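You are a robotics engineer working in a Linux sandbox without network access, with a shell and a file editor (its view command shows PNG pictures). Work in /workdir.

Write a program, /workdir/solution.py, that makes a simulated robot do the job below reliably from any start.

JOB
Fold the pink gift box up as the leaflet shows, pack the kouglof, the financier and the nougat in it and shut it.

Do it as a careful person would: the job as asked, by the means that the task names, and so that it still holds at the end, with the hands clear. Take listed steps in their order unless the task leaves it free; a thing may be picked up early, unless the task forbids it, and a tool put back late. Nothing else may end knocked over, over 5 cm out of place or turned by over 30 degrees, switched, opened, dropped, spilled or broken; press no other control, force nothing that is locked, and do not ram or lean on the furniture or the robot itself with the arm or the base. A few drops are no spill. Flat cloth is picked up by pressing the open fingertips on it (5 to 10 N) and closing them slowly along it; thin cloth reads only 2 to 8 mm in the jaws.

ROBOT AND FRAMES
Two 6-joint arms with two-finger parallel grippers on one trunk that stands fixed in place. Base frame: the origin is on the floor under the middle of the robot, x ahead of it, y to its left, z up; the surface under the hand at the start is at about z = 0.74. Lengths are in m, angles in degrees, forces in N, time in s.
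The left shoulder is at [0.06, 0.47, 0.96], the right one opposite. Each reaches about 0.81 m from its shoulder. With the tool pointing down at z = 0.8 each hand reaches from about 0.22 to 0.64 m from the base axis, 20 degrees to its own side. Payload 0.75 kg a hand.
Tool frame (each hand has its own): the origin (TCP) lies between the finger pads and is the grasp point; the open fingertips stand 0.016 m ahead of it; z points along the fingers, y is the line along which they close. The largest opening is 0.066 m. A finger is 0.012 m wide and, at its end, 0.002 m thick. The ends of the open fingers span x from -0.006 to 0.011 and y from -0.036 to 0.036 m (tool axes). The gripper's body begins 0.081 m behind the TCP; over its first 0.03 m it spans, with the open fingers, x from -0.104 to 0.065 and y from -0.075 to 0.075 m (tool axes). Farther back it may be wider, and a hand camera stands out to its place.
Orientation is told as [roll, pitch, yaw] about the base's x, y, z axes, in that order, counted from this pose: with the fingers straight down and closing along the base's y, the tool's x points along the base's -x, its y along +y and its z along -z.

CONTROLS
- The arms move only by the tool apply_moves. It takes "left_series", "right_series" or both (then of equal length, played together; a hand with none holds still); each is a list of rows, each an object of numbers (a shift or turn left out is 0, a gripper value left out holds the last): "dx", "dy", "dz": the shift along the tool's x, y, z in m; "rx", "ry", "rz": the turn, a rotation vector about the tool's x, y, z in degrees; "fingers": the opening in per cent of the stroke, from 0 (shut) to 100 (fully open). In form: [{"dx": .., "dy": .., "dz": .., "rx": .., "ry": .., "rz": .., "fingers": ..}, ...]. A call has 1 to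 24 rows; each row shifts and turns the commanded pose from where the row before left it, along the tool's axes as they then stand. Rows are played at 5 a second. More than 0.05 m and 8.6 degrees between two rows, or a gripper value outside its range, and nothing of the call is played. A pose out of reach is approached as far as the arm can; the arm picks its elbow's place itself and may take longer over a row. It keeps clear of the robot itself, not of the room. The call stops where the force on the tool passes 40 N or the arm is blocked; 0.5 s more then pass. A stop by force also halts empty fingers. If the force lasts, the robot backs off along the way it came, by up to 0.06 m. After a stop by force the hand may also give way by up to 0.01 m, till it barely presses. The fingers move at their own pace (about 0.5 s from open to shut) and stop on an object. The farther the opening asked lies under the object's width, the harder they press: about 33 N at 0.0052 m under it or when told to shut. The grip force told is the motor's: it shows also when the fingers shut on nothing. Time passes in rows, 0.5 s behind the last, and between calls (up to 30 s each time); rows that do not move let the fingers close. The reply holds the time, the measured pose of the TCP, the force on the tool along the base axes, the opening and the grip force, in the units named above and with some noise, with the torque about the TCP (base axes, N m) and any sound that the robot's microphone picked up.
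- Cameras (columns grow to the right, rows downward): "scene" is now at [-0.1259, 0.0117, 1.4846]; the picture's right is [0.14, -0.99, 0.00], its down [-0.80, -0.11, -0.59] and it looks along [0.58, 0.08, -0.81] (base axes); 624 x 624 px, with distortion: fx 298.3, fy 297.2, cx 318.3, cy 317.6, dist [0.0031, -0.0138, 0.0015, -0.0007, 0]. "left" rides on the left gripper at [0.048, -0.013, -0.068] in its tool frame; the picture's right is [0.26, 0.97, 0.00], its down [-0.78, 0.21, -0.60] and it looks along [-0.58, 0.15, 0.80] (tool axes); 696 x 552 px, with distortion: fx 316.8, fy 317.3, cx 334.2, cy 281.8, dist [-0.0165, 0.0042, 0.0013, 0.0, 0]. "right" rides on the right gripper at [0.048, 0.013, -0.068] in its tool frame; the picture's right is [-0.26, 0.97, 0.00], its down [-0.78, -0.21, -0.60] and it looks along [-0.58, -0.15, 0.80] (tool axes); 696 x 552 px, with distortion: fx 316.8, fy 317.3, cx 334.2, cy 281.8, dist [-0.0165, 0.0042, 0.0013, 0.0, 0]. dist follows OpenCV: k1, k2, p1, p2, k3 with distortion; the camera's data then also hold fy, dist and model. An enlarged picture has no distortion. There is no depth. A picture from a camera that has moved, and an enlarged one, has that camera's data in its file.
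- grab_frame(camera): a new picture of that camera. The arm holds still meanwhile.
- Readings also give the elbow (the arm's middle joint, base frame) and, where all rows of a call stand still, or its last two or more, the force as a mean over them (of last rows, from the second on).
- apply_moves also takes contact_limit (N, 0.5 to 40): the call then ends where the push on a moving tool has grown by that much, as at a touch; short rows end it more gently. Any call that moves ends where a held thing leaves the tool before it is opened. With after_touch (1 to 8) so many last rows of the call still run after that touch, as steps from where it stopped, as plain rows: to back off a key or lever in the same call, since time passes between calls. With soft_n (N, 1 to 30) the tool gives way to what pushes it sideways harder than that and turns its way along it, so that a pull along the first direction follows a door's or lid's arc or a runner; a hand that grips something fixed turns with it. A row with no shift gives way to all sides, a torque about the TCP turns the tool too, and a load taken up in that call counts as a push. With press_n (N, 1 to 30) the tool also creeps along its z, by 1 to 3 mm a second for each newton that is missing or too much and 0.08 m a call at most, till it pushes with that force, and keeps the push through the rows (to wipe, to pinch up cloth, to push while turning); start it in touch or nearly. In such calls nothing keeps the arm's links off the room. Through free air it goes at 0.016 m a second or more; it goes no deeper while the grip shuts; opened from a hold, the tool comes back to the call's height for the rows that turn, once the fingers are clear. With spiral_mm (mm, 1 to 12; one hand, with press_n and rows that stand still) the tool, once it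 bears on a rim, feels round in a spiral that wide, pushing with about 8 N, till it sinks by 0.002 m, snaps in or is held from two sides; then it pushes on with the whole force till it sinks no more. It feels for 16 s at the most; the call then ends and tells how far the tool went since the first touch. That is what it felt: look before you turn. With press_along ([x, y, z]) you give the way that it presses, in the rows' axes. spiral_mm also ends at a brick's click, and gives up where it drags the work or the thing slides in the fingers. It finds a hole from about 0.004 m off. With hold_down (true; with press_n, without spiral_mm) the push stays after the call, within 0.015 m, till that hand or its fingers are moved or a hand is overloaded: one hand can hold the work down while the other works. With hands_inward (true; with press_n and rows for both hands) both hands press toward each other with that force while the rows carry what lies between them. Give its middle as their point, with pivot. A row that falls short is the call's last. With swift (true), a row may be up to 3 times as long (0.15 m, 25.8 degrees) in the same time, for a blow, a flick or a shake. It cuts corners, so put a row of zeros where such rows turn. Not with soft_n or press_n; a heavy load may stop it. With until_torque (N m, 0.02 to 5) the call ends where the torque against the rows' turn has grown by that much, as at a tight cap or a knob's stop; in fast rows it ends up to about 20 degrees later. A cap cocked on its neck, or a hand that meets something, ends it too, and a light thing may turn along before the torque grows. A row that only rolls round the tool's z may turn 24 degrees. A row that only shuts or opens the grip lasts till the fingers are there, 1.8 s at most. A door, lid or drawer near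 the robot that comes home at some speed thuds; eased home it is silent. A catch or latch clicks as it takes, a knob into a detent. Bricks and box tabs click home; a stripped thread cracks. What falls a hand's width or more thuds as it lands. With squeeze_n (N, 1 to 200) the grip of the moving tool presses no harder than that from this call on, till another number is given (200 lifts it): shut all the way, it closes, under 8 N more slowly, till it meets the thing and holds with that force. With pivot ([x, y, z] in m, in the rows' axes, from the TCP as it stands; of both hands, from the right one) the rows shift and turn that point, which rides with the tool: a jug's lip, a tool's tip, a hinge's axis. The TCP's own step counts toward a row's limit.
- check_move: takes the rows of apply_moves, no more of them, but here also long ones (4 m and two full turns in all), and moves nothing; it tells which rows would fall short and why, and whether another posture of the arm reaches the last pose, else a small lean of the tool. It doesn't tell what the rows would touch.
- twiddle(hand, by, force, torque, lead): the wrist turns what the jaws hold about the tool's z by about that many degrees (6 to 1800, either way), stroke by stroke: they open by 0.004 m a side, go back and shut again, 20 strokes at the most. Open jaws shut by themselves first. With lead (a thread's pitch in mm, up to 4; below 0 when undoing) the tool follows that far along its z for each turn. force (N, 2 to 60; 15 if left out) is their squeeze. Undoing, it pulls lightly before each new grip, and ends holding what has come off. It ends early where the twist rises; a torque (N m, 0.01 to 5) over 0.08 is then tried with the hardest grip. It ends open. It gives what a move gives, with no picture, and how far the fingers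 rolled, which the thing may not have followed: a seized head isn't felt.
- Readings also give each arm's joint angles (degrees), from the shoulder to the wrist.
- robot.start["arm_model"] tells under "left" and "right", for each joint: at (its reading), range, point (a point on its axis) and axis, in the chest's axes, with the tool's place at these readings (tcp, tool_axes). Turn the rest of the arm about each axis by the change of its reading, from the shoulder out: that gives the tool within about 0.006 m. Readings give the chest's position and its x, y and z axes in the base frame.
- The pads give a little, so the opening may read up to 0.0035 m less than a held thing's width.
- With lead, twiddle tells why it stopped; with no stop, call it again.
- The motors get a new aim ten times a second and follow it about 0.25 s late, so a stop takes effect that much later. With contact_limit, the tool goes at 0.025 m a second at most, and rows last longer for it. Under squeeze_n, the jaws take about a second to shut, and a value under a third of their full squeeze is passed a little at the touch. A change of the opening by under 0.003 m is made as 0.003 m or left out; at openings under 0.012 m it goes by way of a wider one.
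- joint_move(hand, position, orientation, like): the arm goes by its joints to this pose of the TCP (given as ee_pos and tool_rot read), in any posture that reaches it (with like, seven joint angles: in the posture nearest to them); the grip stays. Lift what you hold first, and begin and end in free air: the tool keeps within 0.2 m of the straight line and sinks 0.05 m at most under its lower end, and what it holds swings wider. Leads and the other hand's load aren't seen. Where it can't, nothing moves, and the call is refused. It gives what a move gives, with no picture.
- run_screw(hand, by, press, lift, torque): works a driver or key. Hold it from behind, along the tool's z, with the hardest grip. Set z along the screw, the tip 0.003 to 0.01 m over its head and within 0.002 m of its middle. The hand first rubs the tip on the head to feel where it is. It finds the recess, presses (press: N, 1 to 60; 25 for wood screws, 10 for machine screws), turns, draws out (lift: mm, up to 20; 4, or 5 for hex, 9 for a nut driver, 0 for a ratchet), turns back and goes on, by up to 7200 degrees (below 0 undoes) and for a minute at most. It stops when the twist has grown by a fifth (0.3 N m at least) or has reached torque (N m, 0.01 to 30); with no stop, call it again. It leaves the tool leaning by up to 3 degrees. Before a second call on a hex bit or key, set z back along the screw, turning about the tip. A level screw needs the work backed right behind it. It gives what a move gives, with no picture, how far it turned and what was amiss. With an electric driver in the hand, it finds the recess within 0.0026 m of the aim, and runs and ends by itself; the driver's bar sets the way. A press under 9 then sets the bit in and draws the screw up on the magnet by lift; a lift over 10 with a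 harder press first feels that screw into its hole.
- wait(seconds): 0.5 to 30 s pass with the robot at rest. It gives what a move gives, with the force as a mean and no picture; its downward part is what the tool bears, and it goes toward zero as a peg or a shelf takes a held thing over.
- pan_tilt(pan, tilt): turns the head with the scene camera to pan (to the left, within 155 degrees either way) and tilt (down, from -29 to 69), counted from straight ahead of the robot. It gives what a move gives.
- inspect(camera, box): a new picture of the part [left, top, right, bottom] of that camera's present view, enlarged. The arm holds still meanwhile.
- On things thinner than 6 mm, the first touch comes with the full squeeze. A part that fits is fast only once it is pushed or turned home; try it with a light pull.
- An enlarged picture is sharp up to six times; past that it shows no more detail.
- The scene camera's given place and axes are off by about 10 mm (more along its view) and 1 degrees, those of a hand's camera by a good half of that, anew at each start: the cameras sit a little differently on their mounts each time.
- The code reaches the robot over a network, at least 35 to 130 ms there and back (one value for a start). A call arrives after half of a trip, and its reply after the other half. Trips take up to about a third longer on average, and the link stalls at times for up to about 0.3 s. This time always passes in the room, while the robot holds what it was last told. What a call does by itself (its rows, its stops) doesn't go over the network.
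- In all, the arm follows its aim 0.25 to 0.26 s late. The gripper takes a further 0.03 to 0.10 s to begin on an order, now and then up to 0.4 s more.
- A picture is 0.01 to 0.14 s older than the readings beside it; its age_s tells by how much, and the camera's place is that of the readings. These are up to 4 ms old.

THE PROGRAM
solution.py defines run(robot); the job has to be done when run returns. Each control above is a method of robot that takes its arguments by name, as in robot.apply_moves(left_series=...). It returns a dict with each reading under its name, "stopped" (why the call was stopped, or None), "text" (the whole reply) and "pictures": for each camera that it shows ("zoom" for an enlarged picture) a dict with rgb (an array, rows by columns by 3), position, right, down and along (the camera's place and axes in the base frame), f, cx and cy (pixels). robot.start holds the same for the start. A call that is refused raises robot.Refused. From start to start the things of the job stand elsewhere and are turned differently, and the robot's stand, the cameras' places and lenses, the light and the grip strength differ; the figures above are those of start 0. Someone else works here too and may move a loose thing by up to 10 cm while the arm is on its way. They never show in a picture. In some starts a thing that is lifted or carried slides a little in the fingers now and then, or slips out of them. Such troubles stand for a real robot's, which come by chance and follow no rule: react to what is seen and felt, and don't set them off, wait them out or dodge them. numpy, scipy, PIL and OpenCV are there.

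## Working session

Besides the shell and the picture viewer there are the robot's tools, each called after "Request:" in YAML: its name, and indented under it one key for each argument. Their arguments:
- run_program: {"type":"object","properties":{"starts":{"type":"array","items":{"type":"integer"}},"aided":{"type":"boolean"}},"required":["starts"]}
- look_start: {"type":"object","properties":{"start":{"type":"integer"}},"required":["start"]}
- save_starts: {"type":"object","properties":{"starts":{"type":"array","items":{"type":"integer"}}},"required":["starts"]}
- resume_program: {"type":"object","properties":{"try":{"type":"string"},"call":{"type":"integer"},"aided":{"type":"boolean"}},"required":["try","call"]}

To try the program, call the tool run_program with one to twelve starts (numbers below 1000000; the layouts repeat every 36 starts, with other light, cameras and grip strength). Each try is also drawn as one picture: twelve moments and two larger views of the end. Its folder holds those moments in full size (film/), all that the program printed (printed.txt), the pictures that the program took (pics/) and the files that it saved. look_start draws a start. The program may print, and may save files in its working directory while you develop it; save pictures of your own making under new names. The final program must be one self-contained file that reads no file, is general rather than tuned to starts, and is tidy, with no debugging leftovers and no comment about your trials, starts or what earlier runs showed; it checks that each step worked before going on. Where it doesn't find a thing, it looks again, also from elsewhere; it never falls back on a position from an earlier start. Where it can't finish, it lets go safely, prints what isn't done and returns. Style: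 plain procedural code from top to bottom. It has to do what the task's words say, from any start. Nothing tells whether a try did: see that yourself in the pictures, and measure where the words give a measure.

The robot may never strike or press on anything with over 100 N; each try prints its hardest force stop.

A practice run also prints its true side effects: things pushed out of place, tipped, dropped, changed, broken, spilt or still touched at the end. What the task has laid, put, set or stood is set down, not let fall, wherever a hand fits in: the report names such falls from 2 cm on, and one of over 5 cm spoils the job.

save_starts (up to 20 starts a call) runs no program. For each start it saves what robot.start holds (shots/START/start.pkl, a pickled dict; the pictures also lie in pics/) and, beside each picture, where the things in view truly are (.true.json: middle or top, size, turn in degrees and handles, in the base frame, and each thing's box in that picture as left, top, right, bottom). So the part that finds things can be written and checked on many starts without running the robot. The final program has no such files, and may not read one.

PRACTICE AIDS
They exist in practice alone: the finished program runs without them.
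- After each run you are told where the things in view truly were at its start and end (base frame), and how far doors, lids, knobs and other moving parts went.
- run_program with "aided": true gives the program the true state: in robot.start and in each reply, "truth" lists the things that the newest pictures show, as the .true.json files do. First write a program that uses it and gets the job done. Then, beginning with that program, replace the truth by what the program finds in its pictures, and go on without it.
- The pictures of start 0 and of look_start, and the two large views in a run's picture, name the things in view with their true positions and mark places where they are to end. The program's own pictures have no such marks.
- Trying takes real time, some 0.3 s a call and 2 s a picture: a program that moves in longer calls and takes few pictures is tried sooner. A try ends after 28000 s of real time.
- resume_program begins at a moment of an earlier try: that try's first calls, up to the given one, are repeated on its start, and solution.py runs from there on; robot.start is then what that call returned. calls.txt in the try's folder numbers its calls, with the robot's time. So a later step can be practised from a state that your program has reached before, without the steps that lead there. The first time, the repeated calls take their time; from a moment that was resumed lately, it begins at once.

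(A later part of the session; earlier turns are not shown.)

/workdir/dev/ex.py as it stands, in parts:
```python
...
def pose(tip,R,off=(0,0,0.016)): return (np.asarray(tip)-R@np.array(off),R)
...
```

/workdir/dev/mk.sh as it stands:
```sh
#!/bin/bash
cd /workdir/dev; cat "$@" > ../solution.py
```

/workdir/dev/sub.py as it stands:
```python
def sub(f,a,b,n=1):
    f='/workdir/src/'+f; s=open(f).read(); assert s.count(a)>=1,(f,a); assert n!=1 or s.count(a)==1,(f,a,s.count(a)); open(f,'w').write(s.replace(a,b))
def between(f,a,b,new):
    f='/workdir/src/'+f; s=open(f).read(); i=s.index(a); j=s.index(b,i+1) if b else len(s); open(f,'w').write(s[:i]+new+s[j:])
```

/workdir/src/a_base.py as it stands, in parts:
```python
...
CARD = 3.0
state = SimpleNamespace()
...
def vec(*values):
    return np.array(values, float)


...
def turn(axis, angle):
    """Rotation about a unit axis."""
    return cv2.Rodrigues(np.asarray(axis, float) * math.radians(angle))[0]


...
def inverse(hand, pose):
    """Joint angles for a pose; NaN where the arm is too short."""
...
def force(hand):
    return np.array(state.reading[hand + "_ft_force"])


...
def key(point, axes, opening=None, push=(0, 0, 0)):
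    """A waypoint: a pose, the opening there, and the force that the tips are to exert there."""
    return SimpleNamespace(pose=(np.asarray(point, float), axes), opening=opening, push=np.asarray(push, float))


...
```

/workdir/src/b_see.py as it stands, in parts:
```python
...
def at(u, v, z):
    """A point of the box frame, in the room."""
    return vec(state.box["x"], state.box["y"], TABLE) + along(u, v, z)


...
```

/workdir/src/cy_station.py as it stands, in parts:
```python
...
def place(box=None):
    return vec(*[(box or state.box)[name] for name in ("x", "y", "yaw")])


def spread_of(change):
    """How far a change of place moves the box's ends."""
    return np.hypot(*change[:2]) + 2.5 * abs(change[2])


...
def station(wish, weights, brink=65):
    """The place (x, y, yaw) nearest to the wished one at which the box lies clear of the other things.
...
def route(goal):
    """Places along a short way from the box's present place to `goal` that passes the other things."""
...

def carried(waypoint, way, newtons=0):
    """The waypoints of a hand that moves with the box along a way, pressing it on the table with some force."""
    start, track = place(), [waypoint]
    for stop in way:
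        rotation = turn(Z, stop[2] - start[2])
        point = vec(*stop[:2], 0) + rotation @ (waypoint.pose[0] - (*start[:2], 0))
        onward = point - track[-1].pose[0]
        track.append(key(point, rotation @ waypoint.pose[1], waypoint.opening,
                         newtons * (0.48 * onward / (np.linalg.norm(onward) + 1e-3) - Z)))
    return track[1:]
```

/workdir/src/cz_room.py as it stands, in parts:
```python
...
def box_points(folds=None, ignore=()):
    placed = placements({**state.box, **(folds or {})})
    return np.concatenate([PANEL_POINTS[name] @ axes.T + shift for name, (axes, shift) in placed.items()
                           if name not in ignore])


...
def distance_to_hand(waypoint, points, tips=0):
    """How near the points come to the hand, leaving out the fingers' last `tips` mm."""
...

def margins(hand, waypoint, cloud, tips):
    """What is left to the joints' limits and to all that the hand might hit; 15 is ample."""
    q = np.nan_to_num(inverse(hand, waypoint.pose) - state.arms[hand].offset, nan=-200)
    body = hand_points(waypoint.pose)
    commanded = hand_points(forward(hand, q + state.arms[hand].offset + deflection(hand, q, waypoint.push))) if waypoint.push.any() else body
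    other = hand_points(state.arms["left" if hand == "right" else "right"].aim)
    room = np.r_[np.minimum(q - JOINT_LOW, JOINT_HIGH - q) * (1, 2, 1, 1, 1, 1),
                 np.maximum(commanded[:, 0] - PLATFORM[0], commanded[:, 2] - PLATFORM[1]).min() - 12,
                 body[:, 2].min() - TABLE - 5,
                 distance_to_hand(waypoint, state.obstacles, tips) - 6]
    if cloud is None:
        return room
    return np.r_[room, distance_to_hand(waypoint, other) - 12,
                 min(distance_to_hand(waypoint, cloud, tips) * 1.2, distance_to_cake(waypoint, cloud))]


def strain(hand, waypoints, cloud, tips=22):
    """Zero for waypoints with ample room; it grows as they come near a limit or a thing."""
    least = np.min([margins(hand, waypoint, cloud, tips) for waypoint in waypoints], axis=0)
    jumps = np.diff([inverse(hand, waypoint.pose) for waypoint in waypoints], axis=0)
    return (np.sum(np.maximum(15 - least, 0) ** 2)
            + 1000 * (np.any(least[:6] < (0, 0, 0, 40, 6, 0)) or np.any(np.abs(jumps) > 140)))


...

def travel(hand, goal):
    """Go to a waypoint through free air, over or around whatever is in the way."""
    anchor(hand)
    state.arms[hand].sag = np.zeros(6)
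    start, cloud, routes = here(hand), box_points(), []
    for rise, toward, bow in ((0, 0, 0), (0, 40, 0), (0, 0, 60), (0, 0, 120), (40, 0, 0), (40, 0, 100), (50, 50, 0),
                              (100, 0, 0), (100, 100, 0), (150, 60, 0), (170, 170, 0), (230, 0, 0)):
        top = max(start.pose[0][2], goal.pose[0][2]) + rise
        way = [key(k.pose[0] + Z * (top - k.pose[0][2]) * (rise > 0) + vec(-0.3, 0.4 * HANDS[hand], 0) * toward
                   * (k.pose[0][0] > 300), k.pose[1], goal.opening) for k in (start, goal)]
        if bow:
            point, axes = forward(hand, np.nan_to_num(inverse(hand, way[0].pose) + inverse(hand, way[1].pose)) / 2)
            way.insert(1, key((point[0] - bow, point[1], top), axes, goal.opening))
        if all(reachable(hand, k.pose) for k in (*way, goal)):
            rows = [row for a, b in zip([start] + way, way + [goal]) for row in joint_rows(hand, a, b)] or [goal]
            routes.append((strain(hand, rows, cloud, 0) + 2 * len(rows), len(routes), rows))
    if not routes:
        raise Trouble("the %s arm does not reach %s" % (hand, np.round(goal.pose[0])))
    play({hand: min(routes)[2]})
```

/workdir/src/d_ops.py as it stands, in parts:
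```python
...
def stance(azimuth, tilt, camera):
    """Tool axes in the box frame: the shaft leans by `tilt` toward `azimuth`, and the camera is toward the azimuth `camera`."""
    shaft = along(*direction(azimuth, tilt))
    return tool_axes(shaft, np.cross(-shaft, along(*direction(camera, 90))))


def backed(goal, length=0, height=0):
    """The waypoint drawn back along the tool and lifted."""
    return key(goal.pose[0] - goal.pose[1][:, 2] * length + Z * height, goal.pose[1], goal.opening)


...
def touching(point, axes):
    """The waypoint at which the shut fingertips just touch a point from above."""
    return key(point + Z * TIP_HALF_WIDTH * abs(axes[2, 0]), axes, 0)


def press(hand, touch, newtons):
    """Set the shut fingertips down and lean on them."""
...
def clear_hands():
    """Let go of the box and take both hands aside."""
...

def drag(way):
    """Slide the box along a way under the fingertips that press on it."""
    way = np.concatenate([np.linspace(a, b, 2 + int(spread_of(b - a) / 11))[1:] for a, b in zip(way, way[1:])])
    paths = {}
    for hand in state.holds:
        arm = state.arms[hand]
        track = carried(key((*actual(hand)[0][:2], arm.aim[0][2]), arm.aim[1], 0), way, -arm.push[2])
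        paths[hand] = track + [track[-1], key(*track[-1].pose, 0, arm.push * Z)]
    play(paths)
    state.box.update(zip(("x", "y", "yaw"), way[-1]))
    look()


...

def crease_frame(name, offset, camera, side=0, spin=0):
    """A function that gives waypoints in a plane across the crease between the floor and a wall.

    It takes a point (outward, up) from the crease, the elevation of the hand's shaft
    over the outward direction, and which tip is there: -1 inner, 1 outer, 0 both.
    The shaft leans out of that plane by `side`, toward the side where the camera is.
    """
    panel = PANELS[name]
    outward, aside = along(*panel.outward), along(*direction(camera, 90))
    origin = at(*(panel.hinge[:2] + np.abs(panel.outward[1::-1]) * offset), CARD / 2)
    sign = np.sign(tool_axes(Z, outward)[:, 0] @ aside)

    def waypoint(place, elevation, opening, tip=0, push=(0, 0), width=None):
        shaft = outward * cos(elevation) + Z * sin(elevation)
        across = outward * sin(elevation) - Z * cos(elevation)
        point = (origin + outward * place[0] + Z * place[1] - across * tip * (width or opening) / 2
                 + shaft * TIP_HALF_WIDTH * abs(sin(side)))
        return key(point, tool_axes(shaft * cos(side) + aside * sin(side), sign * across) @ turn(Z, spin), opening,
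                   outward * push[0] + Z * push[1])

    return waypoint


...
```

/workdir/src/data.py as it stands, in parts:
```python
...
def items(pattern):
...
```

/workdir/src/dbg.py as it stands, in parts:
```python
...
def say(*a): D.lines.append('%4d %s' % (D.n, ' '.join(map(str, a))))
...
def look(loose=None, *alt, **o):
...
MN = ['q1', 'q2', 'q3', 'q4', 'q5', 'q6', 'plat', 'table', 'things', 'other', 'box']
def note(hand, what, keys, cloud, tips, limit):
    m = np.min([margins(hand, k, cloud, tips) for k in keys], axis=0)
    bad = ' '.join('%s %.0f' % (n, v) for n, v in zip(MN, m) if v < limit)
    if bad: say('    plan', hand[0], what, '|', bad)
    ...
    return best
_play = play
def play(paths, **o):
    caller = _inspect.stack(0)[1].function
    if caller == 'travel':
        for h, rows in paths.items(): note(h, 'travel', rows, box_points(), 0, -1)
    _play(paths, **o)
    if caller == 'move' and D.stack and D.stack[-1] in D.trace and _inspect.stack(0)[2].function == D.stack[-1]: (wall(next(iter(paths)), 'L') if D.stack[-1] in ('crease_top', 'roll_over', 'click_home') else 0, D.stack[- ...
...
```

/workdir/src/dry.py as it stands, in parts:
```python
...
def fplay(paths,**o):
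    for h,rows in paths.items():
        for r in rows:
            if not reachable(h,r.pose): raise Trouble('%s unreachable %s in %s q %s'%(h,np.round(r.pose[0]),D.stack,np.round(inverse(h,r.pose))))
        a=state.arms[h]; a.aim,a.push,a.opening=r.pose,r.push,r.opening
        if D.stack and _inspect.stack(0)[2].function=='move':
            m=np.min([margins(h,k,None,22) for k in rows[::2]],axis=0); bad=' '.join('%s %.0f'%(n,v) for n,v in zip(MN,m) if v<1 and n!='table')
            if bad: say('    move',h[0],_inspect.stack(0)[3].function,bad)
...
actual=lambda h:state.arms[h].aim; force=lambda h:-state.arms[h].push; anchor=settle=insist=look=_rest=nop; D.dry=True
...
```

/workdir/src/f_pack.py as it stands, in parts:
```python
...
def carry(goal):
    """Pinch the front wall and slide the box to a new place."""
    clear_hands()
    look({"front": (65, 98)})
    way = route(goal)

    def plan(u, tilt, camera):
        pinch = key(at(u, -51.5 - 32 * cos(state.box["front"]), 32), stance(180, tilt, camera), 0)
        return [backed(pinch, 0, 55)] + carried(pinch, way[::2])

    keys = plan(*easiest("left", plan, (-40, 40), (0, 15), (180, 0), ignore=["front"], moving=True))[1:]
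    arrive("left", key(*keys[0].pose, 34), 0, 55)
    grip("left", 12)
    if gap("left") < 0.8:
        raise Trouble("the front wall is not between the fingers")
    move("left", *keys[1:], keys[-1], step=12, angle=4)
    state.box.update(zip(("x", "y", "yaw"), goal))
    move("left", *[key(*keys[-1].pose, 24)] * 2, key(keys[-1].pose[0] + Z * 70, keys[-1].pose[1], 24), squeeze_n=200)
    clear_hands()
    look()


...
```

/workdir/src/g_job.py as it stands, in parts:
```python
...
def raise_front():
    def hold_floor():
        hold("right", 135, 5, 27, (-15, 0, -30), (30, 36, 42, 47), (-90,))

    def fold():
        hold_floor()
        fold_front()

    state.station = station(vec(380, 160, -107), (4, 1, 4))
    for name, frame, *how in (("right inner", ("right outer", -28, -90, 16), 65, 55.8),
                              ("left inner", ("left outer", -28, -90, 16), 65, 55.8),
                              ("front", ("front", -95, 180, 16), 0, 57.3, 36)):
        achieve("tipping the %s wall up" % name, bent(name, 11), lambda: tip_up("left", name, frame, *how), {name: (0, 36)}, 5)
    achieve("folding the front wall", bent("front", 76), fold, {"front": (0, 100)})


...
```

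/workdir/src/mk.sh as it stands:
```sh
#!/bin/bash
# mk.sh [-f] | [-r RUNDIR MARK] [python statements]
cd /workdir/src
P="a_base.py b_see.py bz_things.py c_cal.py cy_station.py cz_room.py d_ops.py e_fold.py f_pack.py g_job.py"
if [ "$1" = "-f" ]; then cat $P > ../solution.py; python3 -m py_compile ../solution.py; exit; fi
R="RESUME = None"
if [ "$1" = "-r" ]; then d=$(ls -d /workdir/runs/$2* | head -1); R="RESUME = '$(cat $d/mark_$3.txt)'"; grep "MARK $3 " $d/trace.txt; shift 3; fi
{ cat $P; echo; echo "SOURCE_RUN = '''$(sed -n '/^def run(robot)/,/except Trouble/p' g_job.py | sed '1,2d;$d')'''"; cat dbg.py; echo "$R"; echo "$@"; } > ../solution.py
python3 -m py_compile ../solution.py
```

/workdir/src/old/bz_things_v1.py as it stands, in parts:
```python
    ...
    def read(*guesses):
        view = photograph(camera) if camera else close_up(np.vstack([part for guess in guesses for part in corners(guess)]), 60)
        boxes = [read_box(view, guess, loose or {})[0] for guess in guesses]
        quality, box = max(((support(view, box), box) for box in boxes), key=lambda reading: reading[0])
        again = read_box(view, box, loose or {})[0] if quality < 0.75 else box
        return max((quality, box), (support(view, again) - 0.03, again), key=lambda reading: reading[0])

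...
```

```bash
cd /workdir/src; python3 - <<'E'
exec(open('/tmp/sub.py').read())
between('cy_station.py','def carried',None,'''def carried(waypoint, way, newtons=0, follow=1):
    """The waypoints of a hand that moves with the box along a way, pressing it on the table with some force.

    The hand makes the share `follow` of the box's turn.
    """
    start, track = place(), [waypoint]
    for stop in way:
        point = vec(*stop[:2], 0) + turn(Z, stop[2] - start[2]) @ (waypoint.pose[0] - (*start[:2], 0))
        onward = point - track[-1].pose[0]
        track.append(key(point, turn(Z, follow * (stop[2] - start[2])) @ waypoint.pose[1], waypoint.opening,
                         newtons * (0.48 * onward / (np.linalg.norm(onward) + 1e-3) - Z)))
    return track[1:]
''')
sub('cz_room.py','''    if cloud is None:
        return room
    return np.r_[room, distance_to_hand(waypoint, other) - 12,
                 min(''','''    return np.r_[room, distance_to_hand(waypoint, other) - 12 if apart else 40,
                 min(''')
sub('cz_room.py','def margins(hand, waypoint, cloud, tips):','def margins(hand, waypoint, cloud, tips, apart=True):')
between('cz_room.py','def strain','def travel','''def strain(hand, waypoints, cloud, tips=22, moved=()):
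    """Zero for waypoints with ample room; it grows as they come near a limit or a thing.

    If the box goes along with the last waypoints, `moved` holds its points for each of them.
    """
    clouds = [cloud] * (len(waypoints) - len(moved)) + list(moved)
    least = np.min([margins(hand, waypoint, points, tips, points is cloud) for waypoint, points in zip(waypoints, clouds)], axis=0)
    jumps = np.diff([inverse(hand, waypoint.pose) for waypoint in waypoints], axis=0)
    return (np.sum(np.maximum(15 - least, 0) ** 2)
            + 1000 * (np.any(least[:6] < (0, 0, 0, 40, 6, 0)) or np.any(np.abs(jumps) > 140)))


def easiest(hand, plan, *choices, ignore=(), folds=None, way=()):
    """The choices for which plan(*choices) gives the waypoints with the most room; earlier ones are preferred.

    If the box goes along with the last waypoints, `way` holds its place for each of them.
    """
    cloud, moved = box_points(folds, ignore), [box_points(dict(zip(("x", "y", "yaw"), stop)), ignore) for stop in way]
    options, best = list(itertools.product(*choices)), (np.inf, None)
    for rank, option in enumerate(options):
        toll = 8 * rank / len(options)
        if toll < best[0]:
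            best = min(best, (toll + strain(hand, plan(*option), cloud, moved=moved), option))
    return best[1]


''')
between('d_ops.py','def drag','def crease_frame','''def drag(way, follow):
    """Slide the box along a way under the fingertips that press on it; each hand makes its share `follow` of the turn."""
    way = np.concatenate([np.linspace(a, b, 2 + int(spread_of(b - a) / 11))[1:] for a, b in zip(way, way[1:])])
    paths = {}
    for hand in state.holds:
        arm = state.arms[hand]
        track = carried(key((*actual(hand)[0][:2], arm.aim[0][2]), arm.aim[1], 0), way, -arm.push[2], follow[hand])
        paths[hand] = track + [track[-1], key(*track[-1].pose, 0, arm.push * Z)]
    play(paths)
    state.box.update(zip(("x", "y", "yaw"), way[-1]))
    look()


def slide(goal, spots):
    """Slide the box to a new place; `spots` gives, for each hand that is to press on it, the points (u, v) to choose from."""
    clear_hands()
    look()
    way, follow = route(goal), {}
    for hand, points in spots.items():
        def touch(point, azimuth, tilt, camera):
            return touching(at(*point, CARD), stance(azimuth if hand == "right" else 180 - azimuth, tilt, camera))

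        def plan(share, *how):
            return [backed(touch(*how), 70, 18)] + carried(backed(touch(*how), 0, 3), way[::4], 22, share)

        on_table = [point for point in points if at(*point, 0)[0] > state.front_edge] or points[-1:]
        stances = ((30, 40, 20, 46), (-90, 90)) if hand == "right" else ((15, 25, 5), (-90, 90, 180, 225, 135))
        follow[hand], *how = easiest(hand, plan, (1, 0.3), on_table, (-20, 10, -45, 35), *stances, way=way[::4])
        press(hand, touch(*how), 22)
    look()
    drag(np.r_[[place()], way[1:]], follow)
    if len(spots) > 1 and spread_of(goal - place()) > 22:
        drag(np.array([place(), goal]), follow)
    clear_hands()
    look()


''')
sub('f_pack.py','''ignore=["front"], moving=True))[1:]''','''ignore=["front"], way=way[::2]))[1:]''')
sub('g_job.py','station(vec(380, 160, -107), (4, 1, 4))','station(vec(380, 160, -107), (4, 1, 9))')
between('dbg.py','def note(','_play = play','''def note(hand, what, keys, cloud, tips, limit, moved=()):
    m = np.min([margins(hand, k, c, tips, c is cloud) for k, c in zip(keys, [cloud] * (len(keys) - len(moved)) + list(moved))], axis=0)
    bad = ' '.join('%s %.0f' % (n, v) for n, v in zip(MN, m) if v < limit)
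    if bad: say('    plan', hand[0], what, '|', bad)
_easiest = easiest
def easiest(hand, plan, *choices, **o):
    best = _easiest(hand, plan, *choices, **o); keys = plan(*best); cloud = box_points(o.get('folds'), o.get('ignore', ()))
    note(hand, str(best).replace(' ', ''), keys, cloud, 22, 5, [box_points(dict(zip(("x", "y", "yaw"), s)), o.get('ignore', ())) for s in o.get('way', ())])
    return best
''')
sub('dry.py','margins(h,k,None,22)','margins(h,k,np.zeros((0,3)),22,False)')
E
./mk.sh; cat > dry20.sh <<'E'
#!/bin/bash
cd /workdir/src; export OMP_NUM_THREADS=1 OPENBLAS_NUM_THREADS=1
(python3 dry.py "range(0,20,2)" > /tmp/d0.txt &  python3 dry.py "range(1,20,2)" > /tmp/d1.txt; wait); sort -n /tmp/d0.txt /tmp/d1.txt | sed 's/ c\[[^;]*;//g' | cut -c1-${1:-300}
E
chmod +x dry20.sh; ./dry20.sh
```

```text
0 ; s[310,205,-62] ; s[,380,200,-107] ; crease_top.r:r things 4 ; pack.financier:r box 3 ; pack.financier:PRINT , line 287, in move File "<string>", line 2241, in play File "/workdir/src/dry.py", line 16, in fplay m=np.min([margins(h,k,np.zeros((0,3)),22,False) for k in rows[::2]],axis=0); bad=' '.j
1 ; s[310,145,-62] ; s[,380,130,-107] ; pack.financier:PRINT , line 287, in move File "<string>", line 2241, in play File "/workdir/src/dry.py", line 16, in fplay m=np.min([margins(h,k,np.zeros((0,3)),22,False) for k in rows[::2]],axis=0); bad=' '.join('%s %.0f'%(n,v) for n,v in zip(MN,m) if v<1 and
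2 ; s[310,125,-62] ; s[,380,110,-107] ; pack.financier:PRINT , line 287, in move File "<string>", line 2241, in play File "/workdir/src/dry.py", line 16, in fplay m=np.min([margins(h,k,np.zeros((0,3)),22,False) for k in rows[::2]],axis=0); bad=' '.join('%s %.0f'%(n,v) for n,v in zip(MN,m) if v<1 and
3 ; s[310,205,-62] ; s[,380,210,-107] ; crease_top.r:r things 5 ; pack.financier:r box 2 ; pack.financier:PRINT , line 287, in move File "<string>", line 2241, in play File "/workdir/src/dry.py", line 16, in fplay m=np.min([margins(h,k,np.zeros((0,3)),22,False) for k in rows[::2]],axis=0); bad=' '.j
4 ; s[310,195,-62] ; s[,380,160,-107] ; pack.financier:PRINT , line 287, in move File "<string>", line 2241, in play File "/workdir/src/dry.py", line 16, in fplay m=np.min([margins(h,k,np.zeros((0,3)),22,False) for k in rows[::2]],axis=0); bad=' '.join('%s %.0f'%(n,v) for n,v in zip(MN,m) if v<1 and
5 ; s[310,195,-62] ; s[,380,160,-107] ; pack.financier:PRINT , line 287, in move File "<string>", line 2241, in play File "/workdir/src/dry.py", line 16, in fplay m=np.min([margins(h,k,np.zeros((0,3)),22,False) for k in rows[::2]],axis=0); bad=' '.join('%s %.0f'%(n,v) for n,v in zip(MN,m) if v<1 and
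6 ; s[310,165,-62] ; s[,380,150,-107] ; pack.financier:PRINT , line 287, in move File "<string>", line 2241, in play File "/workdir/src/dry.py", line 16, in fplay m=np.min([margins(h,k,np.zeros((0,3)),22,False) for k in rows[::2]],axis=0); bad=' '.join('%s %.0f'%(n,v) for n,v in zip(MN,m) if v<1 and
7 ; s[,290,180,-112] ; s[280,195,-62] ; s[,380,160,-107] ; slide:l plat 3 box 4 ; pack.financier:PRINT , line 287, in move File "<string>", line 2241, in play File "/workdir/src/dry.py", line 16, in fplay m=np.min([margins(h,k,np.zeros((0,3)),22,False) for k in rows[::2]],axis=0); bad=' '.join('%s %
8 ; s[310,205,-62] ; s[,380,160,-107] ; pack.financier:PRINT , line 287, in move File "<string>", line 2241, in play File "/workdir/src/dry.py", line 16, in fplay m=np.min([margins(h,k,np.zeros((0,3)),22,False) for k in rows[::2]],axis=0); bad=' '.join('%s %.0f'%(n,v) for n,v in zip(MN,m) if v<1 and
9 ; s[310,190,-94] ; s[310,205,-62] ; s[,380,190,-107] ; pack.financier:r box 2 ; pack.financier:PRINT , line 287, in move File "<string>", line 2241, in play File "/workdir/src/dry.py", line 16, in fplay m=np.min([margins(h,k,np.zeros((0,3)),22,False) for k in rows[::2]],axis=0); bad=' '.join('%s %
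10 ; s[280,195,-62] ; s[,380,160,-107] ; slide:l plat 3 box 4 ; pack.financier:PRINT , line 287, in move File "<string>", line 2241, in play File "/workdir/src/dry.py", line 16, in fplay m=np.min([margins(h,k,np.zeros((0,3)),22,False) for k in rows[::2]],axis=0); bad=' '.join('%s %.0f'%(n,v) for n,v
11 ; s[310,205,-62] ; s[,380,160,-107] ; pack.financier:PRINT , line 287, in move File "<string>", line 2241, in play File "/workdir/src/dry.py", line 16, in fplay m=np.min([margins(h,k,np.zeros((0,3)),22,False) for k in rows[::2]],axis=0); bad=' '.join('%s %.0f'%(n,v) for n,v in zip(MN,m) if v<1 an
12 ; s[310,195,-62] ; s[,380,160,-107] ; pack.financier:PRINT , line 287, in move File "<string>", line 2241, in play File "/workdir/src/dry.py", line 16, in fplay m=np.min([margins(h,k,np.zeros((0,3)),22,False) for k in rows[::2]],axis=0); bad=' '.join('%s %.0f'%(n,v) for n,v in zip(MN,m) if v<1 an
13 ; s[310,230,-52] ; s[310,245,-62] ; s[,380,200,-107] ; pack.financier:r plat 0 ; pack.financier:PRINT , line 287, in move File "<string>", line 2241, in play File "/workdir/src/dry.py", line 16, in fplay m=np.min([margins(h,k,np.zeros((0,3)),22,False) for k in rows[::2]],axis=0); bad=' '.join('%s
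14 ; s[310,205,-62] ; s[,380,160,-107] ; pack.financier:PRINT , line 287, in move File "<string>", line 2241, in play File "/workdir/src/dry.py", line 16, in fplay m=np.min([margins(h,k,np.zeros((0,3)),22,False) for k in rows[::2]],axis=0); bad=' '.join('%s %.0f'%(n,v) for n,v in zip(MN,m) if v<1 an
15 ; s[310,210,-62] ; s[,380,210,-107] ; crease_top.r:r things 1 ; crease_top.r:move r arrive things 1 ; pack.financier:r box 2 ; pack.financier:PRINT , line 287, in move File "<string>", line 2241, in play File "/workdir/src/dry.py", line 16, in fplay m=np.min([margins(h,k,np.zeros((0,3)),22,False)
16 ; s[310,250,-92] ; s[310,215,-62] ; s[,380,240,-107] ; fold_ear.r.front:move r fold_ear things -0 ; crease_top.r:r things 4 ; pack.financier:r box 2 ; pack.financier:PRINT , line 287, in move File "<string>", line 2241, in play File "/workdir/src/dry.py", line 16, in fplay m=np.min([margins(h,k,n
17 ; s[,290,180,-117] ; s[280,195,-62] ; s[,380,160,-107] ; slide:l plat 3 box 4 ; pack.financier:PRINT , line 287, in move File "<string>", line 2241, in play File "/workdir/src/dry.py", line 16, in fplay m=np.min([margins(h,k,np.zeros((0,3)),22,False) for k in rows[::2]],axis=0); bad=' '.join('%s 
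18 ; s[310,225,-62] ; s[,380,240,-107] ; crease_top.r:r things 0 ; crease_top.r:move r arrive things 0 ; pack.financier:r box 2 ; pack.financier:PRINT , line 287, in move File "<string>", line 2241, in play File "/workdir/src/dry.py", line 16, in fplay m=np.min([margins(h,k,np.zeros((0,3)),22,False)
19 ; s[310,225,-62] ; s[,380,260,-107] ; fold_ear.r.back:r q2 1 ; crease_top.r:r things 1 ; crease_top.r:move r arrive things 1 ; carry:r plat 3 ; pack.financier:r box 2 ; pack.financier:PRINT , line 287, in move File "<string>", line 2241, in play File "/workdir/src/dry.py", line 16, in fplay m=np.
```

```bash
cd /workdir/src; sed -i 's/margins(h,k,np.zeros((0,3)),22,False)/margins(h,k,np.zeros((1,3)),22,False)/' dry.py; python3 dry.py "(19,)" | cut -c1-500; ./mk.sh "D.trace={'shut_lid'}"
```

```text
19 ; s[310,225,-62] ; s[,380,260,-107] ; c[365,260,-93] ; fold_ear.r.back:r q2 1 ; c[320,140,-81] ; crease_top.r:r things 1 ; crease_top.r:move r arrive things 1 ; c[330,140,-97] ; carry:r plat 3 ; c[325,90,-27] ; pack.financier:r box 2 ; pack.kouglof:r box 2 ; pack.nougat:r box -1 ; c[335,140,-85] ; (23s)
```

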